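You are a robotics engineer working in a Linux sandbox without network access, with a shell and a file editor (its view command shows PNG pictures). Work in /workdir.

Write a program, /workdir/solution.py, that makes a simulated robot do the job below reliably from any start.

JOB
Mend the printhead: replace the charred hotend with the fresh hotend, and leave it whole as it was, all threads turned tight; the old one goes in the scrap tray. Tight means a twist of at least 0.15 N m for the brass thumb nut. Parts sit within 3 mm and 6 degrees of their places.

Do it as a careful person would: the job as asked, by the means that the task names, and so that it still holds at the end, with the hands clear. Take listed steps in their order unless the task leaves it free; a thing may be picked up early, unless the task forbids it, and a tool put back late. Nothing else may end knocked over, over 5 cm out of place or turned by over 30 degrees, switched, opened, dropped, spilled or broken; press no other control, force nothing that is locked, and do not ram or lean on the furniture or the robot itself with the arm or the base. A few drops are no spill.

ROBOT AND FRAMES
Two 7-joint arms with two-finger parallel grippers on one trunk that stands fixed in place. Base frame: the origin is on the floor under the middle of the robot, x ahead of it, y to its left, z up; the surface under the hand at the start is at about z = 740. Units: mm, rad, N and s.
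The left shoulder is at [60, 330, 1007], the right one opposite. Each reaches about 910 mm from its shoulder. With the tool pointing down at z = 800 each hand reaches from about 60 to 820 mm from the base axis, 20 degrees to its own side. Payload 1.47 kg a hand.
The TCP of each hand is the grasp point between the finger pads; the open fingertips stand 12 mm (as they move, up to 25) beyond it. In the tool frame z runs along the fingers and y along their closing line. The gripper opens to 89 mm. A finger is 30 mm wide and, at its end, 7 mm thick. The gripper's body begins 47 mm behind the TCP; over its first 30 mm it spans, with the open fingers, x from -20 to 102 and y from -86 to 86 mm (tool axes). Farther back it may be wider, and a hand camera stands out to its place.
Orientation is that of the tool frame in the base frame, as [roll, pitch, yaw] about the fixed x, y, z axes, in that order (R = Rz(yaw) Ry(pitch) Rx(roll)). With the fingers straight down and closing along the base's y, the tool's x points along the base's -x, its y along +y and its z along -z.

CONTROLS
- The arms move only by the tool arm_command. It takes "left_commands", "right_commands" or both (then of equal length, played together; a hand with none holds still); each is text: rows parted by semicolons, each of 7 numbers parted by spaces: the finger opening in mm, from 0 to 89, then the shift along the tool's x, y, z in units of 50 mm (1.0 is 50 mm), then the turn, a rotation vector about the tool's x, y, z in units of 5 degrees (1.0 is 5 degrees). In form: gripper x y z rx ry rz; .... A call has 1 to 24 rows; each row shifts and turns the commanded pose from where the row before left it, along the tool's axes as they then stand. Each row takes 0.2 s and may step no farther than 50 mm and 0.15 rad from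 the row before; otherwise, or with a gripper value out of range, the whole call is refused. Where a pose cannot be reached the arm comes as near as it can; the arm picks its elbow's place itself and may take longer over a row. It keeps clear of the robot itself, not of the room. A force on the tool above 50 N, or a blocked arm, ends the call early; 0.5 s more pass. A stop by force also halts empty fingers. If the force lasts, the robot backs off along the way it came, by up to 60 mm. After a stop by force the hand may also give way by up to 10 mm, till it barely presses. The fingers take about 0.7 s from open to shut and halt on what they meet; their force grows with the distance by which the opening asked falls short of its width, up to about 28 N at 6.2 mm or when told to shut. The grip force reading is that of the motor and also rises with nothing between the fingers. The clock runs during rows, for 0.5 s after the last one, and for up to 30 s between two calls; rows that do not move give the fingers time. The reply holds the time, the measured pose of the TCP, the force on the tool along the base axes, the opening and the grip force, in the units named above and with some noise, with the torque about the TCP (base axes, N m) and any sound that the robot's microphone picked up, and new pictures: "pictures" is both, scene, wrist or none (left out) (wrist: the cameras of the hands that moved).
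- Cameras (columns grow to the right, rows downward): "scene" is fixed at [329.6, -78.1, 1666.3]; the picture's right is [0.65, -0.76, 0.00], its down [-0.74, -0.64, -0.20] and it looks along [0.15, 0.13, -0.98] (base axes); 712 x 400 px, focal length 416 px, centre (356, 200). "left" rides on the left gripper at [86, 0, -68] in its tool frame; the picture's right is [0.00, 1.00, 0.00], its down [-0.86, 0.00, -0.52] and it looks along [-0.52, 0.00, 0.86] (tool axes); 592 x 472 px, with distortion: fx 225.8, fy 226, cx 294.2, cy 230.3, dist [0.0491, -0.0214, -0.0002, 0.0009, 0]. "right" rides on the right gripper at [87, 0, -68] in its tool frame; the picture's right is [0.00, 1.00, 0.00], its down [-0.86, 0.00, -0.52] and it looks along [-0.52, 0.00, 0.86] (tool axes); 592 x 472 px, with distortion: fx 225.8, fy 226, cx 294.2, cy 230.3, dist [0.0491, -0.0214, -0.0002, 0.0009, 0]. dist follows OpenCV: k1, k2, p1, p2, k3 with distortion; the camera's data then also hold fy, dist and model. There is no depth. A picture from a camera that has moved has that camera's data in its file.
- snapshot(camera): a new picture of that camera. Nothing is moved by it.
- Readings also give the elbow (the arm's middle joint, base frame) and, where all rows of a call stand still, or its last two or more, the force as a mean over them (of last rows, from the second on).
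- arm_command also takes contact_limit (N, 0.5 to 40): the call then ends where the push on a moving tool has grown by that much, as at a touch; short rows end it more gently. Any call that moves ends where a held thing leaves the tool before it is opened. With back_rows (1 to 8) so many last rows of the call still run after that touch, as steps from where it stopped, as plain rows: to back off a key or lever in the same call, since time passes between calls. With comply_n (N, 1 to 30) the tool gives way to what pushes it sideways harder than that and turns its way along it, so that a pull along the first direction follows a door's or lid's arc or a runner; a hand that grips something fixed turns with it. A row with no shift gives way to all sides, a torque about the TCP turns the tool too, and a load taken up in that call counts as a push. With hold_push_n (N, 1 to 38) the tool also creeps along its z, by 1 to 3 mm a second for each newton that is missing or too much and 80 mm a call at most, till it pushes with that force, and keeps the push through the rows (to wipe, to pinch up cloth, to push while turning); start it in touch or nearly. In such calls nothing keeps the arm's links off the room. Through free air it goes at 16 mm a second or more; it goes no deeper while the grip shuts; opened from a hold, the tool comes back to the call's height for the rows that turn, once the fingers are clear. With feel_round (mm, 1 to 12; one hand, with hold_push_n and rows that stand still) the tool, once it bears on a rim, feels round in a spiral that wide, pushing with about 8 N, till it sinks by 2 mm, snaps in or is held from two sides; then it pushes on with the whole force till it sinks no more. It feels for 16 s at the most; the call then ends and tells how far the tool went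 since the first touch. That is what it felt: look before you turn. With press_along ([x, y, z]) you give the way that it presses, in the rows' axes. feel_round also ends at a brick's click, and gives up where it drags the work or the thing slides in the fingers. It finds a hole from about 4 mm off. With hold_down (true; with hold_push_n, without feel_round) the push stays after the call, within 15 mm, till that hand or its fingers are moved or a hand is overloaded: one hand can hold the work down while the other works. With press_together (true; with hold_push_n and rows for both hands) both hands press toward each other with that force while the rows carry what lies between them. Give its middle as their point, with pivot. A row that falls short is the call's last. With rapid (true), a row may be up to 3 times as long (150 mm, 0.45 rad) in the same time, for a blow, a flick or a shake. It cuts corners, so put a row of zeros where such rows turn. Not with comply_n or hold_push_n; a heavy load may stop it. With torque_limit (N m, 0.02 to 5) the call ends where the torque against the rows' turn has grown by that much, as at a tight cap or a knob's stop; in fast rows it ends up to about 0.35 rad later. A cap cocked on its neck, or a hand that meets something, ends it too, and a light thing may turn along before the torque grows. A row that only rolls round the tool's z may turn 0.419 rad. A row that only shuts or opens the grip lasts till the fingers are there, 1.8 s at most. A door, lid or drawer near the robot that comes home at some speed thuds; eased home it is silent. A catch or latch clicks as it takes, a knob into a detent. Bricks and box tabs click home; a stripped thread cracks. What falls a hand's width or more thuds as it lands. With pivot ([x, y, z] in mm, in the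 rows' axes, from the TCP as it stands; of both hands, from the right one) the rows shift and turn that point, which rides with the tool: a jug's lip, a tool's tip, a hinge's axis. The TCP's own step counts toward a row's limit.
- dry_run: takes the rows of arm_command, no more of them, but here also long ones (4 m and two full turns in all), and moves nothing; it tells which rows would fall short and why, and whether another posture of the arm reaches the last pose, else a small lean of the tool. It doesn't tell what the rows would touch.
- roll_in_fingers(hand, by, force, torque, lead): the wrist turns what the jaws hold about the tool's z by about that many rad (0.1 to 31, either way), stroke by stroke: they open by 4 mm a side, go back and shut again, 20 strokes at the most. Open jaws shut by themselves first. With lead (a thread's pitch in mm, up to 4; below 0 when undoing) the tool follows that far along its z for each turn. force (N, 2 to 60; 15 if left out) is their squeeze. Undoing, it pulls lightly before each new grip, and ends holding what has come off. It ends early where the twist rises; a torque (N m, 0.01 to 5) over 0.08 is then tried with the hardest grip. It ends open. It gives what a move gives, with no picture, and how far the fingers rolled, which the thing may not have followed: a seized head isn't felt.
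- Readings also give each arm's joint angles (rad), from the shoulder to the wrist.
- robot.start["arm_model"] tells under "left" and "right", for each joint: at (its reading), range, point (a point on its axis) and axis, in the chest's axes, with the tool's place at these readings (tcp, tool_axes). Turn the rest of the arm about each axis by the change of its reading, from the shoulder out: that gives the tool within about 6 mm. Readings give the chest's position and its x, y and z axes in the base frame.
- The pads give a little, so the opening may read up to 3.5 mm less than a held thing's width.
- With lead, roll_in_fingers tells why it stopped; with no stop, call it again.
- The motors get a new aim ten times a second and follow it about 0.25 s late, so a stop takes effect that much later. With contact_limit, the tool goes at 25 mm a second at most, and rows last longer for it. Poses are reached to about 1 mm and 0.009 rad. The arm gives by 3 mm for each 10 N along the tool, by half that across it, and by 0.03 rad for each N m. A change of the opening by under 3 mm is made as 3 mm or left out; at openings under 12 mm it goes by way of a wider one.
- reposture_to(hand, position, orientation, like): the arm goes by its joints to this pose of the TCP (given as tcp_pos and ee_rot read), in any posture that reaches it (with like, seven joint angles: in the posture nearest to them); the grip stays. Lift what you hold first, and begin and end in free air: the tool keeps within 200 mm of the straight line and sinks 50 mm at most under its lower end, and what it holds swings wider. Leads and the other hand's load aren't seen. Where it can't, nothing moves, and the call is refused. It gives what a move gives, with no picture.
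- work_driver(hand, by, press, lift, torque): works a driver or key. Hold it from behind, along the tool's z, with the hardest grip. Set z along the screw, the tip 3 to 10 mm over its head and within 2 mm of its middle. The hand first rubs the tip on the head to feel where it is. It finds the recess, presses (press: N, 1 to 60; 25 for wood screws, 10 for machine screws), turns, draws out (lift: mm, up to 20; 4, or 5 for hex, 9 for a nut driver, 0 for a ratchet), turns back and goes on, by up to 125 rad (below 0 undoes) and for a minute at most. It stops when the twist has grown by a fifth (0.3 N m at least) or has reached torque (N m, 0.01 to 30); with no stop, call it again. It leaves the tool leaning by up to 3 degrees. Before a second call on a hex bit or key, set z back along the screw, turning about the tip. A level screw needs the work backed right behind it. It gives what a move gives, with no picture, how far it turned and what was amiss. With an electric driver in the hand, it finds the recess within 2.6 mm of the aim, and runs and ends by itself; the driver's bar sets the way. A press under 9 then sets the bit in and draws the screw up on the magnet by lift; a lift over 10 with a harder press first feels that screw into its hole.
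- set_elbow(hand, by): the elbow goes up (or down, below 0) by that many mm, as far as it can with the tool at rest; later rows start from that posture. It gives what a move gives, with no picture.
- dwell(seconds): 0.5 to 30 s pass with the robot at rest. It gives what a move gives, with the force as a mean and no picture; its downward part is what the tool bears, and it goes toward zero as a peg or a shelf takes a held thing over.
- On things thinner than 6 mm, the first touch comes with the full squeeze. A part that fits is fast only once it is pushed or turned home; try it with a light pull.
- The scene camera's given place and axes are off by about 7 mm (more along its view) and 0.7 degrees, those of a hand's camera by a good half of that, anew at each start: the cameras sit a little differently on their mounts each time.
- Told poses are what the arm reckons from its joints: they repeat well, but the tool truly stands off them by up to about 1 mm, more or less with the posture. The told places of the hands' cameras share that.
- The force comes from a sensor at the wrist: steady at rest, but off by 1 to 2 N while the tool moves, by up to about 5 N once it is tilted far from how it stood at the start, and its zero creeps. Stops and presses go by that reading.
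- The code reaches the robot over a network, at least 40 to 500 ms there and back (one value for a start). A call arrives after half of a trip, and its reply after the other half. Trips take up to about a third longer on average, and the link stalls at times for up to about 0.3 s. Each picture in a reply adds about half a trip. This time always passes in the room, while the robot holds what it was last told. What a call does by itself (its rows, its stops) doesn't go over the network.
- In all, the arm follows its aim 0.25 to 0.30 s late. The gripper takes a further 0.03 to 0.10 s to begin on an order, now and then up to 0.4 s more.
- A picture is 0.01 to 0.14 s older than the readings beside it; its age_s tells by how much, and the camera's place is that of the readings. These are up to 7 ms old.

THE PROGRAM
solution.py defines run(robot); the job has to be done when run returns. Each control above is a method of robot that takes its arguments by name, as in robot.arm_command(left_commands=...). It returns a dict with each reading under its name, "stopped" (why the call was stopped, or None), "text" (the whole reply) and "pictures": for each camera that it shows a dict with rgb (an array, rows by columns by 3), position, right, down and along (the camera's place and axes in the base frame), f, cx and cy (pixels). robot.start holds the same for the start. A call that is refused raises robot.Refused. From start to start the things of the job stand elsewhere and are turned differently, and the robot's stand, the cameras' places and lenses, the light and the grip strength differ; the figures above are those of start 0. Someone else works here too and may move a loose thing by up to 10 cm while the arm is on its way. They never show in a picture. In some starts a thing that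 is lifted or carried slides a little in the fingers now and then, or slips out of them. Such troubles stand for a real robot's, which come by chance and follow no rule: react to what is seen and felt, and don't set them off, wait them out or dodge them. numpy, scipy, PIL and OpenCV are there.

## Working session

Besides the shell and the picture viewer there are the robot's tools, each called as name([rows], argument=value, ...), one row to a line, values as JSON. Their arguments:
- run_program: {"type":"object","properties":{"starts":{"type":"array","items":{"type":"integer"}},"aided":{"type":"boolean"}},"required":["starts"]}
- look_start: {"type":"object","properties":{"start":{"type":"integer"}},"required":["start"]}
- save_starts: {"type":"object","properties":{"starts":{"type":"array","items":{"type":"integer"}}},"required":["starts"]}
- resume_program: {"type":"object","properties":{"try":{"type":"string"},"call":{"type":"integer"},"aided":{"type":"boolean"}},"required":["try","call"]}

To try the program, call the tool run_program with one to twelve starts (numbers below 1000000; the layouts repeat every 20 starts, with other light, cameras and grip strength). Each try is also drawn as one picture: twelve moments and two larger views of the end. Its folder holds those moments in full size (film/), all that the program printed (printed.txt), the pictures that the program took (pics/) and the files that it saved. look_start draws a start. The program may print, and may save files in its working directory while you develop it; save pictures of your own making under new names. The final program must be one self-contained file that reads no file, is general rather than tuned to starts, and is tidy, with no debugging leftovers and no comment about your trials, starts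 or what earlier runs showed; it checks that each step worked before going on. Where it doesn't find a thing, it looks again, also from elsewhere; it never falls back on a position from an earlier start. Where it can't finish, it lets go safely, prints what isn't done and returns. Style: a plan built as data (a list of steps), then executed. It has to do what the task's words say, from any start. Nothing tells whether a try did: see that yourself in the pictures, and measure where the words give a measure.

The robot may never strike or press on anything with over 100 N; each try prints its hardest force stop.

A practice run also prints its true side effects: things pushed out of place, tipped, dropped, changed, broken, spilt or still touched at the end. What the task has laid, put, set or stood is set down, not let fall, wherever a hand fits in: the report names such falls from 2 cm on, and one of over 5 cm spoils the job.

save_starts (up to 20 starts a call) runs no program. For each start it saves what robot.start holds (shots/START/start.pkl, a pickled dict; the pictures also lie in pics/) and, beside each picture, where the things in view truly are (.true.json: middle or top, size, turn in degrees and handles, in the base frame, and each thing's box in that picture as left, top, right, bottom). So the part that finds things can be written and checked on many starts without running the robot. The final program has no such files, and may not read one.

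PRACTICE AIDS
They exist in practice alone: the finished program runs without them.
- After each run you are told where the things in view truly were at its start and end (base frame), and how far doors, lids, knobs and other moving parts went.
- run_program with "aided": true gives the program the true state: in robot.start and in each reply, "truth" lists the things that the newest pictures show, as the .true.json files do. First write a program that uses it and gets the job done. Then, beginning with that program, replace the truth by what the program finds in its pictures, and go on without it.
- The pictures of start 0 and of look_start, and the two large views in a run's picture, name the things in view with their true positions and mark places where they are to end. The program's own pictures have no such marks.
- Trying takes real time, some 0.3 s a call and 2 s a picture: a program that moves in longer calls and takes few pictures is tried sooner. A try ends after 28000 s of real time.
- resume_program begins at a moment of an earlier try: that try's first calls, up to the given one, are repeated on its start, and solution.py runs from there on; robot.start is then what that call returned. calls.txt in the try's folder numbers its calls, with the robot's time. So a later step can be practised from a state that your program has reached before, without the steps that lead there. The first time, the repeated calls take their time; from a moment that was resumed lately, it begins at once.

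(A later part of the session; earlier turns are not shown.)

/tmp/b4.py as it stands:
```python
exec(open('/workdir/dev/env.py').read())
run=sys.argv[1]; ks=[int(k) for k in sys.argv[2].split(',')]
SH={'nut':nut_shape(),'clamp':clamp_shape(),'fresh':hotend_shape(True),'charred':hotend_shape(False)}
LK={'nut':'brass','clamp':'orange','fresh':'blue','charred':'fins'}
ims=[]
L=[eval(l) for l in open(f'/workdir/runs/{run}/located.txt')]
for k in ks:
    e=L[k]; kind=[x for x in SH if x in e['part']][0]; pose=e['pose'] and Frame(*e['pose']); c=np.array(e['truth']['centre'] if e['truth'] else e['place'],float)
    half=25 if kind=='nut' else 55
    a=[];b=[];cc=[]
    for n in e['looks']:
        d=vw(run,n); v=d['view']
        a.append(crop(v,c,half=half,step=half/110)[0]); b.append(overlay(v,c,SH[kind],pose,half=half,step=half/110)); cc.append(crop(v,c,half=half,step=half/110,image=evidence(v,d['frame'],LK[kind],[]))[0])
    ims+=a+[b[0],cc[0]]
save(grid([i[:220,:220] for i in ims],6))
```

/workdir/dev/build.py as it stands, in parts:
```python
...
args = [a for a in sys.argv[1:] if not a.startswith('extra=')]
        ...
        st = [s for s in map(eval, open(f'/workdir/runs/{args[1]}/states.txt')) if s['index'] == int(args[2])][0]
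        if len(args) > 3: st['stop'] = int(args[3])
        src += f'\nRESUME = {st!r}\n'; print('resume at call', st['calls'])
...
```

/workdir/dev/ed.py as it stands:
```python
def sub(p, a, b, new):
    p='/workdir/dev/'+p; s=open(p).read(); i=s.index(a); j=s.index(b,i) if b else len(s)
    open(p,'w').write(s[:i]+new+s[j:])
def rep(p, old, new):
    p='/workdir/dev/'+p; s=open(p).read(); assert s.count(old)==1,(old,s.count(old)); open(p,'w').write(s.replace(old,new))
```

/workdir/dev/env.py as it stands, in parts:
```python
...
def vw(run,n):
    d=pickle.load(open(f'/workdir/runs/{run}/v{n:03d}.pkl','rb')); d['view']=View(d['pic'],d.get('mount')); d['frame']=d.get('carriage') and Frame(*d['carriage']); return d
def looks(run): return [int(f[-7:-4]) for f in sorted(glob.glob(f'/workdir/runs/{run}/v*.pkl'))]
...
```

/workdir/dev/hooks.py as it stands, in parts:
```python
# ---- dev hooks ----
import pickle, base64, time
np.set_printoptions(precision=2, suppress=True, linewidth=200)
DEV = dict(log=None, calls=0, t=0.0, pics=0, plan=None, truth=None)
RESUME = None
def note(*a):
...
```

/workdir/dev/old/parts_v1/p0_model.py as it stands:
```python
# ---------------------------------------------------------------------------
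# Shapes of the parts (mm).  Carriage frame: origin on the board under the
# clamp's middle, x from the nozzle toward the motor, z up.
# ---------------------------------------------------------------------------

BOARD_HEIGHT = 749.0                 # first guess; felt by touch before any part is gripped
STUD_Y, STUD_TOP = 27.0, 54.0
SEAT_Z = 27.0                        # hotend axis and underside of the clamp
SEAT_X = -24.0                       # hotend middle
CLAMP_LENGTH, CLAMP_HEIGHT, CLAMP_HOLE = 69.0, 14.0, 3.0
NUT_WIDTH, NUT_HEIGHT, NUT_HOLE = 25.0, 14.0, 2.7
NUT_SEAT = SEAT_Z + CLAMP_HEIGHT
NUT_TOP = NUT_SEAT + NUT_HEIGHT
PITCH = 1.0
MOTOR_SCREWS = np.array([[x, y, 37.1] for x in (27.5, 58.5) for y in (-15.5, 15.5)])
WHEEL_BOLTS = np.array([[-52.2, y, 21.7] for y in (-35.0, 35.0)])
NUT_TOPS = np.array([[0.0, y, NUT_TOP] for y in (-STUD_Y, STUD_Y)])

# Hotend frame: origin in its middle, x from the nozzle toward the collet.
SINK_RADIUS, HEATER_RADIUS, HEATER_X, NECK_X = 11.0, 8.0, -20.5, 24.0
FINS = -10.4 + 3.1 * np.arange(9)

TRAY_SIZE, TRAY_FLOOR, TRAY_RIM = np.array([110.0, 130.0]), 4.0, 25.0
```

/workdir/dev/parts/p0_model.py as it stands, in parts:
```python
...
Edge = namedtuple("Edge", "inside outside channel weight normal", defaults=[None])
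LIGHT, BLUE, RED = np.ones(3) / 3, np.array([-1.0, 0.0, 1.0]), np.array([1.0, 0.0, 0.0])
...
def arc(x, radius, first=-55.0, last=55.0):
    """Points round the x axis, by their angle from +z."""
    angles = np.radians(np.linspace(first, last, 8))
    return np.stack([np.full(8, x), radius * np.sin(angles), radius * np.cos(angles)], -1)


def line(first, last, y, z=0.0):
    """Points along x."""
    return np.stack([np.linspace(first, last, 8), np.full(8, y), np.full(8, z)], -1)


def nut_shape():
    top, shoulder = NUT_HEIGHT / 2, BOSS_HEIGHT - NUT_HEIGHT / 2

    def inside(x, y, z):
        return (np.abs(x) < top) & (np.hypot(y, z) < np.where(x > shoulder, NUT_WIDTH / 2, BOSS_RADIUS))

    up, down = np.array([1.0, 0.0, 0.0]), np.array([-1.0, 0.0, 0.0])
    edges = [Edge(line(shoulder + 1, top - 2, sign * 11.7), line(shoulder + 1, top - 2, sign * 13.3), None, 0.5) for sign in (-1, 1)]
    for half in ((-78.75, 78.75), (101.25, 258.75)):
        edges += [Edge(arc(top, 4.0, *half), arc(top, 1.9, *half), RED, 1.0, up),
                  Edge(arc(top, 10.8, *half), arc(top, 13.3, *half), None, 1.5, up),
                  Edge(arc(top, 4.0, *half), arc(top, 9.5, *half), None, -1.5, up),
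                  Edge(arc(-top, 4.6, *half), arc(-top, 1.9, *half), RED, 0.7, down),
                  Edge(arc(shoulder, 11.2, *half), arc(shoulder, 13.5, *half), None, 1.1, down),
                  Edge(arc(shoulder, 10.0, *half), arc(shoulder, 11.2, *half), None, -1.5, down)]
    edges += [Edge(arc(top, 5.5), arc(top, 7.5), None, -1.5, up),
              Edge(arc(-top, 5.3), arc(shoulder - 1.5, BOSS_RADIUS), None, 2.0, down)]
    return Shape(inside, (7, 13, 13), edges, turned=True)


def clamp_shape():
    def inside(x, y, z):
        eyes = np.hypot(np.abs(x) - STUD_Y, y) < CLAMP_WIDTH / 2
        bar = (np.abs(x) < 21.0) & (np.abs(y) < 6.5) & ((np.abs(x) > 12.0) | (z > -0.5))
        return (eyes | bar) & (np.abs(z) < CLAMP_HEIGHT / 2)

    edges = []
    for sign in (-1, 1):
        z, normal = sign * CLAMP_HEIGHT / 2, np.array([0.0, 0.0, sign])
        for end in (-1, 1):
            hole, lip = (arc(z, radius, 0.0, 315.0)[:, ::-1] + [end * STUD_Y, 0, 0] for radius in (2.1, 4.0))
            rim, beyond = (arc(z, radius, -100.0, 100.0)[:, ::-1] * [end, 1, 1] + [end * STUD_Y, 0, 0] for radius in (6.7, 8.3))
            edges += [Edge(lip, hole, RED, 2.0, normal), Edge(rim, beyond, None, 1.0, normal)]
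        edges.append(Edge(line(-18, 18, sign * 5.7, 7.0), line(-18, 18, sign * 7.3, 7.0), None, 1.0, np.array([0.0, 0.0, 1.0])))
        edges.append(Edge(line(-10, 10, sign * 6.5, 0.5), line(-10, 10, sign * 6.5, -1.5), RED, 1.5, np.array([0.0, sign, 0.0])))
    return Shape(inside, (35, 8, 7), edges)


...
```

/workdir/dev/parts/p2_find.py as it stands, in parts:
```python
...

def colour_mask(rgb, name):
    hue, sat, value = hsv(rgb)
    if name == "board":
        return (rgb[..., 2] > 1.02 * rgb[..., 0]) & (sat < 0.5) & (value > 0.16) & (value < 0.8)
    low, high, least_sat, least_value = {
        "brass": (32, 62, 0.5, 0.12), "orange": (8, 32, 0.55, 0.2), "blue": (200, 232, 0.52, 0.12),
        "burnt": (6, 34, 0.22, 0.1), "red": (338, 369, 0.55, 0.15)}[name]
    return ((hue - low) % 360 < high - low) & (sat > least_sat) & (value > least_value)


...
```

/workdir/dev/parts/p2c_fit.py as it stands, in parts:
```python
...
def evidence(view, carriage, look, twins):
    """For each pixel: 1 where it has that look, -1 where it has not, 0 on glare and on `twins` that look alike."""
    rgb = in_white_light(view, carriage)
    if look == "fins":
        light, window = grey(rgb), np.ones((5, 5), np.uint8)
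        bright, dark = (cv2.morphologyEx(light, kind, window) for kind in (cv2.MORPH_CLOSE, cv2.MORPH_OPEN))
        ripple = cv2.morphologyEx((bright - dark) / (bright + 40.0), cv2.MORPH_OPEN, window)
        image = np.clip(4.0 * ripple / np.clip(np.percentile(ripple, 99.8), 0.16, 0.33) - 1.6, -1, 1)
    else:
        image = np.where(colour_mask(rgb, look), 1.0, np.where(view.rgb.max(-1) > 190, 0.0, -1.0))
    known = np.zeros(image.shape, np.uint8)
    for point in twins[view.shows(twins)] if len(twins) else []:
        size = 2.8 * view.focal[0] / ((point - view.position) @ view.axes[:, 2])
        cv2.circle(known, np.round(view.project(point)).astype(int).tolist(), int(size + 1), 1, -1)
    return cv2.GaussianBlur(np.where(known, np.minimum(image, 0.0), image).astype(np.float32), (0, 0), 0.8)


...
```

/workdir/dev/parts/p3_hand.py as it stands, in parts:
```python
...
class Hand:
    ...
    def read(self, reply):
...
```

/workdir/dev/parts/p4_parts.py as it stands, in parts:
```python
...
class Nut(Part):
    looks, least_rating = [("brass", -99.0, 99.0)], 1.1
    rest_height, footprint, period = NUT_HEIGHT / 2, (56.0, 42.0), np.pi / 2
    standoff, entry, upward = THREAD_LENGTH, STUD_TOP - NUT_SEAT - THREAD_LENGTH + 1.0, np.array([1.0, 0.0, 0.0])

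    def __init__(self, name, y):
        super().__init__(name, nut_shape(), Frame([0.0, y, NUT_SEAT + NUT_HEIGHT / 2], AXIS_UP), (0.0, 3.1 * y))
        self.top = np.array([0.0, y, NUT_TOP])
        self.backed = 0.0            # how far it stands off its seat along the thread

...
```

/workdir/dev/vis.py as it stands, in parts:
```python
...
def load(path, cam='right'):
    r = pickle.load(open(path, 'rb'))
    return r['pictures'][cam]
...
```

```bash
cd /workdir/dev; python3 - <<'E'
from ed import *
P='parts/'
rep(P+'p0_model.py', '''    edges = [Edge(line(shoulder + 1, top - 2, sign * 11.7), line(shoulder + 1, top - 2, sign * 13.3), None, 0.5) for sign in (-1, 1)]
''', '''    edges = []
    for sign, rim in ((-1, shoulder), (1, top)):
        edges += [Edge(line(shoulder + 1, top - 1, sign * 11.4), line(shoulder + 1, top - 1, sign * 13.4), -BLUE, 0.7),
                  Edge(line(0.5 - top, shoulder - 1, sign * 5.6), line(0.5 - top, shoulder - 1, sign * 7.4), None, 0.7),
                  Edge(arc(rim - 1, 12.2, -70.0, 70.0), arc(rim + 1, 12.2, -70.0, 70.0), None, 1.5)]
''')
rep(P+'p2_find.py', '''def colour_mask(rgb, name):
''', '''def colour_mask(rgb, name, paleness=0.0):
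''')
rep(P+'p2_find.py', '(sat > least_sat) &', '(sat > least_sat * (1.0 - paleness)) &')
rep(P+'p2c_fit.py', '''        image = np.where(colour_mask(rgb, look), 1.0, np.where(view.rgb.max(-1) > 190, 0.0, -1.0))
''', '''        mask = colour_mask(rgb, look)
        if look == "brass":          # a shiny face that mirrors the board is paler
            mask = ndimage.maximum_filter(mask, 15) & colour_mask(rgb, look, paleness=0.6)
        image = np.where(mask, 1.0, np.where(view.rgb.max(-1) > 190, 0.0, -1.0))
''')
E
python3 /tmp/b6.py 20
```

```text
013_start6 404 true t152 tilt 154 az 95 err [0.1 0.6 0.4] [0.94 0.61 2.16] | flip 1.73
013_start6 429 true t180 tilt 179 az -47 err [ 0.  -0.3  0.7] [1.   0.56 2.13] | flip 1.91
013_start6 523 true t180 tilt 179 az 25 err [-0.1  0.5  0.9] [1.01 0.56 2.13] | flip 1.93
016_start24 94 true t90 tilt 91 az -91 err [-0.5  0.4  0.7] [0.72 0.33 1.38] | flip 1.16
016_start24 105 true t90 tilt 92 az -91 err [-0.4  0.6  0.5] [0.72 0.33 1.38] | flip 1.14
016_start24 136 true t90 tilt 91 az -92 err [-0.5  0.3  0.7] [0.73 0.32 1.36] | flip 1.15
016_start24 147 true t90 tilt 92 az -91 err [-0.6  0.6  0.6] [0.72 0.32 1.37] | flip 1.16
016_start24 178 true t90 tilt 92 az -91 err [-0.7  0.5  0.7] [0.72 0.31 1.34] | flip 1.16
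016_start24 189 true t90 tilt 91 az -92 err [-0.5  0.5  0.5] [0.72 0.35 1.42] | flip 1.15
016_start24 220 true t90 tilt 92 az -91 err [-0.6  0.7  1. ] [0.73 0.31 1.35] | flip 1.16
016_start24 231 true t90 tilt 92 az -91 err [-0.4  0.5  0.6] [0.72 0.32 1.36] | flip 1.15
016_start24 262 true t90 tilt 91 az -91 err [-0.6  0.5  1. ] [0.72 0.31 1.35] | flip 1.14
016_start24 273 true t90 tilt 91 az -91 err [-0.6  0.4  0.2] [0.72 0.33 1.37] | flip 1.16
016_start24 304 true t90 tilt 92 az -92 err [-0.7  0.5  0.4] [0.72 0.32 1.36] | flip 1.15
016_start24 315 true t90 tilt 92 az -91 err [-0.6  0.6  0.5] [0.73 0.32 1.37] | flip 1.16
016_start24 346 true t90 tilt 91 az -91 err [-0.6  0.4  0.9] [0.72 0.32 1.37] | flip 1.16
016_start24 357 true t90 tilt 92 az -91 err [-0.5  0.6  0.8] [0.71 0.33 1.37] | flip 1.14
012_start3 132 true t0 tilt 6 az 9 err [-0.9  0.   0.7] [1.04 0.5  2.04] | flip 1.77
013_start0 494 true t0 tilt 6 az -63 err [-0.1 -0.2  0.6] [1.04 0.5  2.05] | flip 1.76
013_start11 413 true t0 tilt 9 az 28 err [-1.  -0.4  1.1] [0.96 0.5  1.96] | flip 1.66
013_start15 517 true t0 tilt 6 az 23 err [-0.6 -0.4  0.9] [1.06 0.48 2.02] | flip 1.77
013_start3 434 true t0 tilt 5 az -176 err [0.5 0.3 0.8] [1.03 0.5  2.03] | flip 1.75
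013_start6 286 true t0 tilt 8 az 19 err [-0.6  0.7  0.8] [1.02 0.52 2.06] | flip 1.77
014_start1 290 true t0 tilt 10 az 20 err [-1.  -0.   1.8] [1.04 0.44 1.92] | flip 1.69
014_start11 438 true t0 tilt 7 az 51 err [-0.2 -1.   0.2] [1.04 0.48 2.01] | flip 1.72
014_start16 353 true t0 tilt 6 az 22 err [-0.6 -0.3  1.8] [1.05 0.44 1.93] | flip 1.69
014_start3 259 true t0 tilt 9 az 9 err [-0.8 -0.4  1.1] [1.05 0.5  2.05] | flip 1.74
014_start7 323 true t0 tilt 7 az 23 err [-0.6 -0.7  1.2] [1.03 0.51 2.05] | flip 1.75
016_start20 397 true t0 tilt 2 az 162 err [ 0.2 -0.6  0.2] [1.01 0.52 2.04] | flip 1.76
016_start26 287 true t0 tilt 8 az 42 err [-0.6  0.2  1.1] [1.05 0.45 1.95] | flip 1.72
016_start29 387 true t0 tilt 6 az 8 err [-0.1  0.1  1.3] [1.04 0.48 2.  ] | flip 1.77
016_start37 292 true t0 tilt 5 az -10 err [0.1 0.8 1.2] [1.04 0.49 2.03] | flip 1.75
```

```bash
cd /workdir/dev; python3 - <<'E'
from ed import *
P='parts/'
rep(P+'p0_model.py', '-70.0, 70.0), None, 1.5)]', '-70.0, 70.0), None, 1.2)]')
rep(P+'p4_parts.py', '[("brass", -99.0, 99.0)], 1.1', '[("brass", -99.0, 99.0)], 0.8')
E
python3 /tmp/b6.py 8 | cut -c1-120; python3 build.py resume 016_start24 5 6; grep STEP ../runs/016_start24/log.txt
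```

```text
013_start6 404 true t152 tilt 154 az 94 err [0.1 0.6 0.5] [0.94 0.62 2.18] | flip 1.75
013_start6 429 true t180 tilt 179 az -48 err [ 0.1 -0.3  0.7] [1.   0.58 2.17] | flip 1.95
013_start6 523 true t180 tilt 179 az 27 err [-0.1  0.5  0.9] [1.01 0.58 2.17] | flip 1.96
016_start24 94 true t90 tilt 91 az -91 err [-0.6  0.4  0.8] [0.72 0.32 1.36] | flip 1.13
016_start24 105 true t90 tilt 92 az -91 err [-0.4  0.5  0.5] [0.72 0.32 1.36] | flip 1.11
016_start24 136 true t90 tilt 91 az -91 err [-0.6  0.3  0.7] [0.72 0.3  1.33] | flip 1.12
016_start24 147 true t90 tilt 91 az -91 err [-0.6  0.6  0.5] [0.72 0.31 1.34] | flip 1.13
016_start24 178 true t90 tilt 92 az -91 err [-0.7  0.4  0.7] [0.72 0.3  1.32] | flip 1.13
012_start3 132 true t0 tilt 6 az 8 err [-0.9  0.   0.7] [1.04 0.52 2.07] | flip 1.79
013_start0 494 true t0 tilt 6 az -62 err [-0.1 -0.2  0.8] [1.04 0.52 2.07] | flip 1.77
013_start11 413 true t0 tilt 9 az 28 err [-1.  -0.4  1.1] [0.96 0.51 1.98] | flip 1.67
013_start15 517 true t0 tilt 1 az 65 err [-0.5 -0.3 -0.2] [1.05 0.51 2.06] | flip 1.79
013_start3 434 true t0 tilt 5 az -172 err [0.5 0.4 1. ] [1.03 0.52 2.06] | flip 1.77
013_start6 286 true t0 tilt 8 az 19 err [-0.7  0.6  0.8] [1.02 0.54 2.09] | flip 1.79
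014_start1 290 true t0 tilt 9 az 8 err [-1.   0.1  2. ] [1.04 0.46 1.95] | flip 1.70
014_start11 438 true t0 tilt 6 az 51 err [-0.2 -1.   0.2] [1.04 0.5  2.04] | flip 1.74
014_start16 353 true t0 tilt 6 az 23 err [-0.7 -0.3  1.7] [1.05 0.46 1.96] | flip 1.71
014_start3 259 true t0 tilt 9 az 8 err [-0.8 -0.4  1.1] [1.04 0.52 2.07] | flip 1.75
014_start7 323 true t0 tilt 7 az 21 err [-0.7 -0.8  1.3] [1.03 0.53 2.08] | flip 1.77
016_start20 397 true t0 tilt 9 az 13 err [-0.4 -0.5  1.5] [1.02 0.52 2.07] | flip 1.77
016_start26 287 true t0 tilt 8 az 46 err [-0.6  0.3  1.1] [1.05 0.47 1.98] | flip 1.74
016_start29 387 true t0 tilt 6 az -7 err [-0.1  0.2  1.3] [1.04 0.5  2.03] | flip 1.79
016_start37 292 true t0 tilt 5 az -10 err [0.1 0.7 1.2] [1.04 0.51 2.06] | flip 1.77
resume at call 38
1641 lines
# STEP 0 clear the right hand after call 0 t 0.0
# STEP 1 clear the left hand after call 2 t 2.9
# STEP 2 find the printhead with the left hand after call 4 t 7.3
# STEP 3 clear the left hand after call 21 t 36.2
# STEP 4 find the printhead with the right hand after call 23 t 41.1
# STEP 5 take off the right thumb nut after call 38 t 73.4
```

```bash
cd /workdir/dev; cat > /tmp/x3.py <<'E'
RESUME['parts']['right thumb nut'].update(fitted=False, pose=None, place=('A', [539.0, -64.0, 800.0])); RESUME.update(calls=86, index=16, stop=17)
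E
python3 build.py resume 016_start24 5 extra=/tmp/x3.py
```

```text
resume at call 38
1643 lines
```

resume_program(try="016_start24", call=86, aided=true)

```text
start 24: the program crashed; ended at 169 s after 0 calls; force stops 0; side effects: none; picture: runs/017_start24/film.png
truly, at the start (base frame, mm): fresh hotend middle [551.0, -218.0, 760.0], turned 135.0 degrees; hotend clamp middle [540.0, 20.0, 783.0], turned -90.0 degrees; brass thumb nut middle [540.0, 47.0, 797.0], turned -90.0 degrees; brass thumb nut middle [540.0, -7.0, 797.0], turned -90.0 degrees; charred hotend middle [516.0, 20.0, 776.0], turned -90.0 degrees; scrap top [540.0, 210.0, 753.0], turned -90.0 degrees; scrap tray middle [540.0, 210.0, 761.0], turned -90.0 degrees; printhead carriage middle [540.0, 20.0, 776.0], turned -90.0 degrees; printhead service board middle [540.0, 20.0, 752.0], turned -90.0 degrees
truly, at the end (base frame, mm): fresh hotend middle [551.0, -218.0, 760.0], turned 135.0 degrees; hotend clamp middle [540.0, 20.0, 783.0], turned -90.0 degrees; brass thumb nut middle [540.0, 47.0, 797.0], turned -90.0 degrees; brass thumb nut middle [538.0, -63.0, 762.0], turned -2.0 degrees; charred hotend middle [516.0, 20.0, 776.0], turned -90.0 degrees; scrap top [540.0, 210.0, 753.0], turned -90.0 degrees; printhead carriage middle [540.0, 20.0, 776.0], turned -90.0 degrees; printhead service board middle [540.0, 20.0, 752.0], turned -90.0 degrees; scrap tray middle [540.0, 210.0, 761.0], turned -90.0 degrees; printhead leaflet middle [847.0, -41.0, 873.0], turned -89.0 degrees
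Traceback (most recent call last):
  File "solution.py", line 1537, in run
    plan = build_plan(robot)
  File "solution.py", line 1491, in build_plan
    left, right = (Hand(robot, side, [left_nut, right_nut, clamp, charred, fresh]) for side in ("left", "right"))
    ^^^^^^^^^^^
  File "solution.py", line 1491, in <genexpr>
    left, right = (Hand(robot, side, [left_nut, right_nut, clamp, charred, fresh]) for side in ("left", "right"))
                   ~~~~^^^^^^^^^^^^^^^^^^^^^^^^^^^^^^^^^^^^^^^^^^^^^^^^^^^^^^^^^^^
  File "solution.py", line 606, in __init__
    self.camera = self.tool.local(robot.start["pictures"][side]["position"])
                                  ~~~~~~~~~~~~~~~~~~~~~~~^^^^^^
KeyError: 'left'
```

```bash
cd /workdir/runs; d=$(ls -d 017*); echo $d; grep -E '^# (TROUBLE|LOCATED|grip|set|free|held|insert|twist|top|resists)' $d/log.txt | cut -c3-150; grep -E '^# (STEP 15|TROUBLE|LOCATED)' 013_start6/log.txt | cut -c1-140 | tail -8; grep -n -A4 'slipped' 013_start6/log.txt | cut -c1-140 | tail -6
```

```text
017_start24
# TROUBLE the right thumb nut does not go into its place
# LOCATED nut [-92.78 -84.17   4.36] az -20 tilt 1 rating 1.873 ('err', [-0.3, 0.4, -1.8], -14.0, 180)
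# TROUBLE the fingers did not get the right thumb nut
# TROUBLE the fingers did not get the right thumb nut
# TROUBLE the fingers did not get the right thumb nut
# TROUBLE the fingers did not get the right thumb nut
# TROUBLE the fingers did not get the right thumb nut
# TROUBLE the fingers did not get the right thumb nut
469:# TROUBLE the right thumb nut slipped out of the fingers
470-396 646.2 r 1 g0 [640.7, -62.7, 846.2] y75.0 j1.71 F [0.4, -0.1, -0.3] T -0.02 o 0.0
471-397 647.0 r 1 g0 [640.7, -62.8, 845.8] y75.0 j1.71 F [0.3, -0.1, -0.2] T -0.01 o 0.0
472-398 649.3 r 8 g89 [620.7, 20.0, 855.0] y179.8 j0.07 F [0.2, -0.1, -0.3] T -0.02 o 88.8
473-# 399 look r [620.6, 20.6, 855.1] fresh[616,21,776]y-90t0 clamp[640,20,783]y90t0 nut[640,47,797]y155t0 nut[610,-47,761]y167t152 char[641grep: 017_start24/log.txt: No such file or directory
```

```bash
cd /workdir/dev; cat >> hooks.py <<'E'
_build_plan = build_plan
def build_plan(robot):
    for side in ('left', 'right'):
        if side not in robot.start['pictures']: robot.start['pictures'][side] = robot.snapshot(camera=side)['pictures'][side]
    return _build_plan(robot)
E
python3 build.py resume 016_start24 5 extra=/tmp/x3.py
```

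```text
resume at call 38
1648 lines
```

resume_program(try="016_start24", call=86, aided=true)

```text
start 24: the program ran to its end; ended at 1455 s after 760 calls; force stops 0; side effects: none; picture: runs/018_start24/film.png
truly, at the start (base frame, mm): fresh hotend middle [551.0, -218.0, 760.0], turned 135.0 degrees; hotend clamp middle [540.0, 20.0, 783.0], turned -90.0 degrees; brass thumb nut middle [540.0, 47.0, 797.0], turned -90.0 degrees; brass thumb nut middle [540.0, -7.0, 797.0], turned -90.0 degrees; charred hotend middle [516.0, 20.0, 776.0], turned -90.0 degrees; scrap top [540.0, 210.0, 753.0], turned -90.0 degrees; scrap tray middle [540.0, 210.0, 761.0], turned -90.0 degrees; printhead carriage middle [540.0, 20.0, 776.0], turned -90.0 degrees; printhead service board middle [540.0, 20.0, 752.0], turned -90.0 degrees
truly, at the end (base frame, mm): fresh hotend middle [551.0, -218.0, 760.0], turned 135.0 degrees; hotend clamp middle [540.0, 20.0, 783.0], turned -90.0 degrees; brass thumb nut middle [540.0, 47.0, 797.0], turned -90.0 degrees; brass thumb nut middle [469.0, -145.0, 756.0], turned 81.0 degrees; charred hotend middle [516.0, 20.0, 776.0], turned -90.0 degrees; scrap top [540.0, 210.0, 753.0], turned -90.0 degrees; scrap tray middle [540.0, 210.0, 761.0], turned -90.0 degrees
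screw the right thumb nut on tight: the right thumb nut slipped out of the fingers
screw the right thumb nut on tight: the fingers did not get the right thumb nut
screw the right thumb nut on tight: the right thumb nut is stuck
screw the right thumb nut on tight: the right thumb nut slipped out of the fingers
screw the right thumb nut on tight: the right thumb nut slipped out of the fingers
screw the right thumb nut on tight: the right thumb nut slipped out of the fingers
screw the right thumb nut on tight: the right thumb nut does not come to lie right
screw the right thumb nut on tight: the right thumb nut does not come to lie right
Not done: screw the right thumb nut on tight
```

```bash
cd /workdir/runs; d=$(ls -d 018*); echo $d; grep -E '^# (TROUBLE|LOCATED|grip|set|free|held|insert|twist|top|resists)' $d/log.txt | cut -c3-150
```

```text
018_start24
LOCATED nut [ -2.31 -85.3   13.13] az -83 tilt 95 rating 0.967 ('err', [-1.1, 0.2, 1.2], -2.0, 90)
grip [ 2. -0.  0.] 97.0 [25.   6.5  0.   0.   0. ] cost -2.901 clear 6.447
free place [ -82. -110.    0.]
set down True -0.893
LOCATED nut [ -84.34 -110.61    9.71] az -24 tilt 159 rating 1.39 ('err', [0.8, 1.2, 3.8], 6.0, 0)
grip [ 2.  0. -0.] -24.0 [25.  3.  0.  0.  0.] cost -2.987 clear 4.846
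free place [ -85.  -165.5    0. ]
set down True -0.617
LOCATED nut [ -70.98 -167.04   10.78] az -132 tilt 162 rating 1.356 ('err', [1.0, -1.3, 4.8], -147.0, 0)
grip [ 2. -0.  0.] -132.0 [25.  3.  0.  0.  0.] cost -2.669 clear 5.874
free place [ -85. -110.    0.]
set down True -0.617
LOCATED nut [ -70.64 -111.12   10.16] az -142 tilt 162 rating 1.359 ('err', [0.5, -0.4, 4.2], 167.0, 0)
grip [ 2. -0. -0.] -142.0 [25.  3.  0.  0.  0.] cost -2.656 clear 5.25
free place [ -94. -164.    0.]
set down True -0.917
LOCATED nut [ -79.93 -164.62   10.38] az 164 tilt 163 rating 1.394 ('err', [-1.0, -0.9, 4.4], 125.0, 0)
grip [ 2. -0. -0.] -16.0 [25.  3.  0.  0.  0.] cost -2.707 clear 5.468
free place [ -85. -110.    0.]
TROUBLE the right thumb nut slipped out of the fingers
LOCATED nut [ -79.63 -163.11   10.2 ] az 6 tilt 158 rating 1.369 ('err', [0.3, 0.6, 4.3], -129.0, 0)
grip [ 2.  0. -0.] -174.0 [25.  3.  0.  0.  0.] cost -2.732 clear 5.343
free place [ -83.5 -111.5    0. ]
set down True -0.717
LOCATED nut [ -70.47 -111.86   10.43] az 125 tilt 149 rating 1.346 ('err', [-0.4, -1.1, 4.5], -132.0, 0)
grip [ 2. -0.  0.] -54.0 [25.  3.  0.  0.  0.] cost -2.467 clear 5.707
free place [ -85.  -168.5    0. ]
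TROUBLE the fingers did not get the right thumb nut
LOCATED nut [ -27.68 -160.36    9.38] az -5 tilt 138 rating 1.474 ('err', [-0.8, 1.1, 3.4], -132.0, 0)
grip [2. 0. 0.] 175.0 [25.   6.5  0.   0.   0. ] cost -0.684 clear 1.389
free place [ -83.5 -110.     0. ]
TROUBLE the right thumb nut is stuck
LOCATED nut [ -27.17 -161.34   10.23] az 163 tilt 159 rating 1.377 ('err', [-0.3, -0.2, 4.3], -132.0, 0)
grip [ 4.17 -5.57  0.47] -17.0 [25.   3.   0.9  0.   0. ] cost -2.089 clear 5.37
free place [ -83.5 -110.     0. ]
TROUBLE the right thumb nut slipped out of the fingers
LOCATED nut [ -41.53 -161.65   10.39] az 49 tilt 150 rating 1.35 ('err', [-1.6, -0.1, 4.5], 72.0, 0)
grip [2. 0. 0.] -130.0 [25.  3.  0.  0.  0.] cost -2.548 clear 5.659
free place [ -83.5 -111.5    0. ]
set down True -0.817
LOCATED nut [ -69.46 -110.63   10.12] az 171 tilt 163 rating 1.396 ('err', [-0.4, -1.0, 4.2], 37.0, 0)
grip [2. 0. 0.] -9.0 [25.  3.  0.  0.  0.] cost -2.992 clear 5.208
free place [ -91. -164.    0.]
set down True -0.917
LOCATED nut [ -77.69 -163.31   11.16] az 155 tilt 163 rating 1.374 ('err', [-0.8, -0.7, 5.2], -125.0, 0)
grip [2. 0. 0.] -25.0 [25.  3.  0.  0.  0.] cost -2.971 clear 6.248
free place [ -83.5 -110.     0. ]
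TROUBLE the right thumb nut slipped out of the fingers
LOCATED nut [ -99.26 -109.97   10.49] az -3 tilt 160 rating 1.361 ('err', [0.9, 0.7, 4.5], 78.0, 0)
grip [ 2. -0.  0.] 178.0 [25.  3.  0.  0.  0.] cost -2.738 clear 5.607
free place [ -40. -104.    0.]
set down True -0.717
LOCATED nut [ -27.84 -104.51   10.25] az 176 tilt 163 rating 1.385 ('err', [-0.7, -1.1, 4.3], 80.0, 0)
grip [ 2. -0. -0.] -3.0 [25.  3.  0.  0.  0.] cost -2.996 clear 5.341
free place [ -83.5 -110.     0. ]
set down True -0.617
LOCATED nut [ -69.6  -110.48   10.44] az 161 tilt 163 rating 1.396 ('err', [-0.4, -0.9, 4.5], -96.0, 0)
grip [ 2. -0.  0.] -18.0 [25.  3.  0.  0.  0.] cost -2.962 clear 5.527
free place [ -98.5 -162.5    0. ]
set down True -0.717
LOCATED nut [ -85.16 -163.41    9.9 ] az 158 tilt 163 rating 1.374 ('err', [-0.2, -0.8, 4.0], 101.0, 0)
grip [ 2. -0.  0.] -22.0 [25.  3.  0.  0.  0.] cost -2.983 clear 4.989
free place [ -83.5 -110.     0. ]
TROUBLE the right thumb nut slipped out of the fingers
LOCATED nut [ -86.6  -165.45   10.95] az -176 tilt 159 rating 1.364 ('err', [-0.6, -0.9, 5.0], -6.0, 0)
grip [ 2. -0.  0.] -176.0 [25.  3.  0.  0.  0.] cost -2.693 clear 6.085
free place [ -83.5 -111.5    0. ]
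set down True -0.717
LOCATED nut [ -70.77 -110.52   10.23] az 50 tilt 147 rating 1.325 ('err', [-1.6, -0.1, 4.3], -11.0, 0)
grip [ 2. -0. -0.] -130.0 [25.  3.  0.  0.  0.] cost -2.519 clear 5.557
free place [ -85. -167.    0.]
set down True -0.717
LOCATED nut [ -71.08 -165.95   10.4 ] az 156 tilt 163 rating 1.387 ('err', [-0.1, -0.5, 4.5], -57.0, 0)
grip [ 2.  0. -0.] -23.0 [25.  3.  0.  0.  0.] cost -2.978 clear 5.486
free place [ -85.  -111.5    0. ]
set down True -0.717
LOCATED nut [ -71.62 -111.56   10.23] az 167 tilt 163 rating 1.409 ('err', [-0.5, -0.1, 4.3], 146.0, 0)
grip [2. 0. 0.] -13.0 [25.  3.  0.  0.  0.] cost -2.991 clear 5.323
free place [ -85. -167.    0.]
set down True -0.617
LOCATED nut [ -70.92 -166.86   10.27] az 177 tilt 164 rating 1.367 ('err', [-0.9, -1.4, 4.3], 1.0, 0)
grip [ 2. -0.  0.] -3.0 [25.  3.  0.  0.  0.] cost -2.947 clear 5.352
free place [ -85. -110.    0.]
set down True -0.417
LOCATED nut [ -72.17 -110.01   10.78] az 159 tilt 163 rating 1.399 ('err', [-0.0, -0.5, 4.8], -166.0, 0)
grip [2. 0. 0.] -21.0 [25.  3.  0.  0.  0.] cost -2.975 clear 5.868
free place [ -85.  -165.5    0. ]
set down True -0.617
TROUBLE the right thumb nut does not come to lie right
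LOCATED nut [ -72.23 -167.7    10.14] az 179 tilt 163 rating 1.367 ('err', [-0.1, -1.1, 4.2], 34.0, 0)
grip [ 2.  0. -0.] -1.0 [25.  3.  0.  0.  0.] cost -2.941 clear 5.225
free place [ -85. -110.    0.]
set down True -0.817
LOCATED nut [ -72.19 -110.76   10.45] az 160 tilt 163 rating 1.401 ('err', [0.1, -0.2, 4.5], -146.0, 0)
grip [ 2. -0.  0.] -19.0 [25.  3.  0.  0.  0.] cost -2.973 clear 5.543
free place [ -98.5 -161.     0. ]
set down True 0.083
LOCATED nut [ -82.66 -161.93    9.64] az -178 tilt 163 rating 1.387 ('err', [-0.6, -1.3, 3.7], 56.0, 0)
grip [ 2. -0. -0.] 3.0 [25.  3.  0.  0.  0.] cost -2.935 clear 4.721
free place [ -83.5 -110.     0. ]
set down True -0.617
LOCATED nut [ -70.93 -110.3    10.34] az 158 tilt 162 rating 1.404 ('err', [-0.7, -0.7, 4.4], -125.0, 0)
grip [ 2. -0.  0.] -22.0 [25.  3.  0.  0.  0.] cost -2.983 clear 5.437
free place [ -85.  -165.5    0. ]
set down True 1.283
LOCATED nut [ -69.47 -165.8    10.4 ] az 158 tilt 163 rating 1.393 ('err', [-0.4, -0.2, 4.5], 77.0, 0)
grip [ 2. -0. -0.] -22.0 [25.  3.  0.  0.  0.] cost -2.98 clear 5.48
free place [ -85. -110.    0.]
set down True -0.417
LOCATED nut [ -70.46 -111.6     9.58] az -150 tilt 163 rating 1.391 ('err', [-0.2, -1.0, 3.6], -80.0, 0)
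grip [ 2.  0. -0.] 30.0 [25.  3.  0.  0.  0.] cost -2.997 clear 4.673
free place [ -85. -167.    0.]
set down True -0.817
TROUBLE the right thumb nut does not come to lie right
```

```bash
cd /workdir/dev; python3 /tmp/b4.py 018_start24 0,1,2; python3 - <<'E'
exec(open('/workdir/dev/env.py').read())
for run,n in (('018_start24',looks('018_start24')[2]),('016_start24',94)):
    d=vw(run,n); print(d['mount'], (d['pic']['position']-d['tcp'])@d['axes'], d['carriage'][0])
E
```

```text
[0.45 0.59 6.4  0.   0.   0.  ] [ 87.46  -1.24 -67.97] [539.4536842361658, 22.516466887882082, 750.06]
[0.45 0.59 6.4  0.   0.   0.  ] [ 87.7    0.88 -67.8 ] [539.9335209648314, 20.232317127771644, 750.06]
```

View /tmp/m0.png

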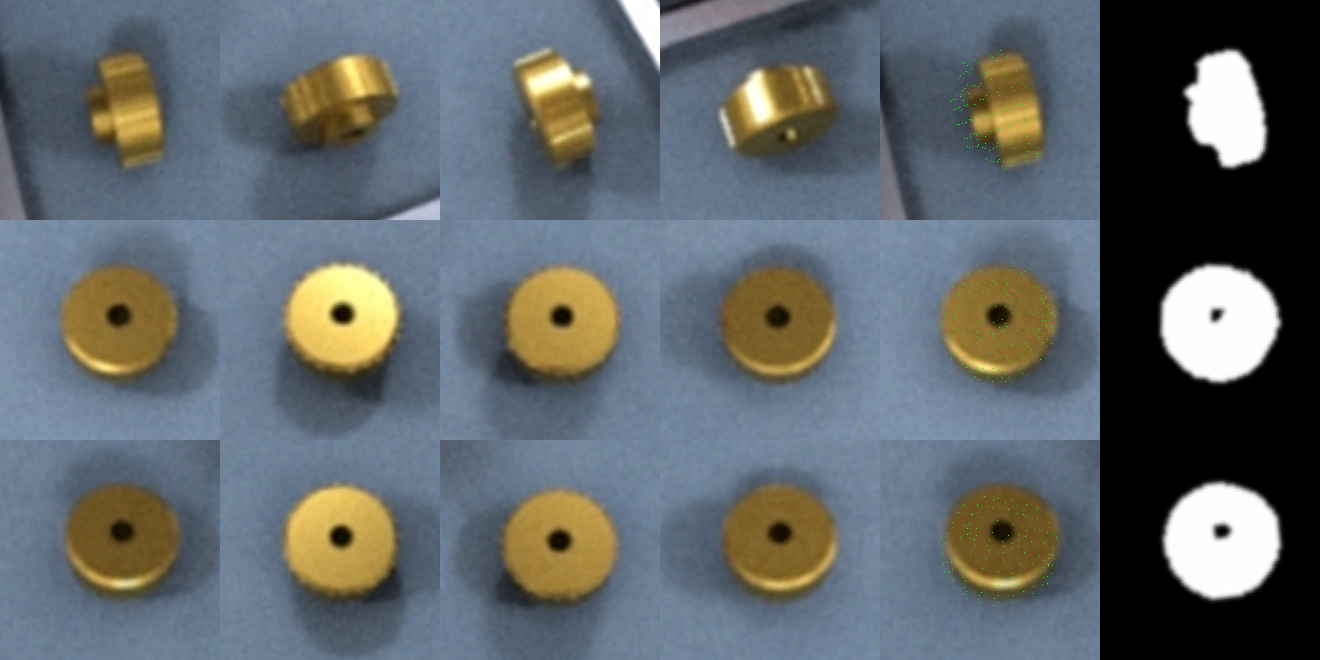

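```bash
cd /workdir/dev; python3 - <<'E'
from ed import *
rep('build.py', "        if len(args) > 3:", """        import pickle
        for f in sorted(glob.glob(f'/workdir/runs/{args[1]}/v*.pkl'))[:30]:
            d = pickle.load(open(f, 'rb')); st['hands'][d['side']]['camera'] = ('A', ((d['pic']['position'] - d['tcp']) @ d['axes']).tolist())
        if len(args) > 3:""")
E
python3 build.py resume 016_start24 5 extra=/tmp/x3.py
```

```text
resume at call 38
1648 lines
```

resume_program(try="016_start24", call=86, aided=true)

```text
start 24: the program ran to its end; ended at 383 s after 122 calls; force stops 0; side effects: none; picture: runs/019_start24/film.png
truly, at the start (base frame, mm): fresh hotend middle [551.0, -218.0, 760.0], turned 135.0 degrees; hotend clamp middle [540.0, 20.0, 783.0], turned -90.0 degrees; brass thumb nut middle [540.0, 47.0, 797.0], turned -90.0 degrees; brass thumb nut middle [540.0, -7.0, 797.0], turned -90.0 degrees; charred hotend middle [516.0, 20.0, 776.0], turned -90.0 degrees; scrap top [540.0, 210.0, 753.0], turned -90.0 degrees; scrap tray middle [540.0, 210.0, 761.0], turned -90.0 degrees; printhead carriage middle [540.0, 20.0, 776.0], turned -90.0 degrees; printhead service board middle [540.0, 20.0, 752.0], turned -90.0 degrees
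truly, at the end (base frame, mm): fresh hotend middle [551.0, -218.0, 760.0], turned 135.0 degrees; hotend clamp middle [540.0, 20.0, 783.0], turned -90.0 degrees; brass thumb nut middle [540.0, 47.0, 797.0], turned -90.0 degrees; brass thumb nut middle [540.0, -7.0, 797.0], turned -164.0 degrees; charred hotend middle [516.0, 20.0, 776.0], turned -90.0 degrees; scrap top [540.0, 210.0, 753.0], turned -90.0 degrees; printhead carriage middle [540.0, 20.0, 776.0], turned -90.0 degrees; printhead service board middle [540.0, 20.0, 752.0], turned -90.0 degrees; scrap tray middle [540.0, 210.0, 761.0], turned -90.0 degrees; printhead leaflet middle [847.0, -41.0, 873.0], turned -89.0 degrees
The printhead is mended.
```

```bash
cd /workdir/runs; d=$(ls -d 019*); echo $d; grep -E '^# (TROUBLE|LOCATED|grip|set|free|held|insert|twist|top|resists)' $d/log.txt | cut -c3-150 | head -40; cd ../dev; cat > /tmp/x3.py <<'E'
RESUME['parts']['right thumb nut'].update(fitted=False, pose=None, place=('A', [640.0, -62.0, 800.0])); RESUME.update(calls=397, index=16, stop=17)
E
python3 build.py resume 013_start6 15 extra=/tmp/x3.py
```

```text
019_start24
LOCATED nut [ -1.97 -82.81  12.76] az -91 tilt 92 rating 1.333 ('err', [-0.5, 0.5, 0.8], -2.0, 90)
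grip [ 2. -0.  0.] 89.0 [25.   6.5  0.   0.   0. ] cost -2.931 clear 6.203
free place [ -85. -110.    0.]
set down True -0.817
LOCATED nut [ -88.54 -110.07    7.29] az 20 tilt 6 rating 2.016 ('err', [-0.2, 0.5, 1.4], 12.0, 0)
grip [2. 0. 0.] -15.0 [25.   5.6  0.   1.   0. ] cost -2.978 clear 3.4
held right thumb nut [ 0.35 -0.13  0.  ] 0.0
insert right thumb nut (0.0, 0.0) True [ 0.07 -0.01 -1.4 ]
resists with backed -0.014
twist 0.26 14
top right thumb nut True -0.1
resume at call 376
1648 lines
```

resume_program(try="013_start6", call=397, aided=true)

```text
start 6: the program ran to its end; ended at 992 s after 215 calls; force stops 0; side effects: none; picture: runs/020_start6/film.png
truly, at the start (base frame, mm): fresh hotend middle [567.0, -163.0, 760.0], turned -171.0 degrees; hotend clamp middle [640.0, 20.0, 783.0], turned -90.0 degrees; brass thumb nut middle [640.0, 47.0, 797.0], turned -90.0 degrees; brass thumb nut middle [640.0, -7.0, 797.0], turned -90.0 degrees; charred hotend middle [616.0, 20.0, 776.0], turned -90.0 degrees; scrap top [640.0, 210.0, 753.0], turned -90.0 degrees; scrap tray middle [640.0, 210.0, 761.0], turned -90.0 degrees; printhead carriage middle [640.0, 20.0, 776.0], turned -90.0 degrees; printhead service board middle [640.0, 20.0, 752.0], turned -90.0 degrees
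truly, at the end (base frame, mm): fresh hotend middle [616.0, 21.0, 776.0], turned -90.0 degrees; hotend clamp middle [640.0, 20.0, 783.0], turned 90.0 degrees; brass thumb nut middle [640.0, 47.0, 797.0], turned 155.0 degrees; brass thumb nut middle [640.0, -7.0, 797.0], turned 20.0 degrees; charred hotend middle [641.0, 212.0, 764.0], turned -90.0 degrees; scrap top [640.0, 210.0, 753.0], turned -90.0 degrees; printhead carriage middle [640.0, 20.0, 776.0], turned -90.0 degrees; printhead service board middle [640.0, 20.0, 752.0], turned -90.0 degrees; scrap tray middle [640.0, 210.0, 761.0], turned -90.0 degrees; printhead leaflet middle [905.0, 20.0, 873.0], turned -90.0 degrees
screw the right thumb nut on tight: a pose is out of the right arm's reach
screw the right thumb nut on tight: the right thumb nut slipped out of the fingers
The printhead is mended.
```

```bash
cd /workdir/runs; d=$(ls -d 020*); echo $d; grep -E '^# (TROUBLE|LOCATED|grip|set|free|held|insert|twist|top|resists)' $d/log.txt | cut -c3-150 | head -50
```

```text
020_start6
TROUBLE a pose is out of the right arm's reach
LOCATED nut [-29.38 -66.86  11.86] az 90 tilt 152 rating 2.155 ('err', [0.1, 0.5, 0.7], 167.0, 152)
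grip [-3.09 -8.56 -4.68] 90.0 [25.    3.    1.65  0.    0.  ] cost -0.919 clear 7.089
free place [ -85. -110.    0.]
set down True -1.233
LOCATED nut [ -77.56 -110.45    6.18] az -4 tilt 179 rating 2.143 ('err', [-0.1, -0.0, 0.0], -104.0, 180)
grip [ 2.04  0.87 -2.87] 30.0 [25.   -1.56 -4.    0.   -0.38] cost -3.993 clear 0.012
free place [ -85. -161.    0.]
set down True -0.517
LOCATED nut [ -86.71 -164.56   13.3 ] az 1 tilt 91 rating 1.427 ('err', [0.7, -0.1, 1.2], 90.0, 90)
grip [ 2.  0. -0.] -179.0 [25.   6.5  0.   0.   0. ] cost -2.485 clear 6.764
free place [ -85. -110.    0.]
TROUBLE the right thumb nut slipped out of the fingers
LOCATED nut [-100.09  -71.5    13.2 ] az 2 tilt 90 rating 1.455 ('err', [0.5, 0.3, 1.1], -88.0, 90)
grip [ 2. -0.  0.] -177.0 [25.   6.5  0.   0.   0. ] cost -2.724 clear 6.691
free place [ -85.  -117.5    0. ]
set down True -0.717
LOCATED nut [ -87.26 -117.57    7.36] az 7 tilt 8 rating 2.118 ('err', [-0.8, 0.2, 1.2], -151.0, 0)
grip [2. 0. 0.] 0.0 [25.   5.6  0.   1.   0. ] cost -2.978 clear 3.4
held right thumb nut [-3.27 -0.34  0.  ] 0.0
insert right thumb nut (0.0, 0.0) True [-0.84 -0.41  9.6 ]
held right thumb nut [-3.36 -0.27  0.  ] 0.0
insert right thumb nut (0.7, 0.0) True [-1.92 -0.18  2.3 ]
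resists with backed -0.002
twist 0.24 14
top right thumb nut True -0.1
```

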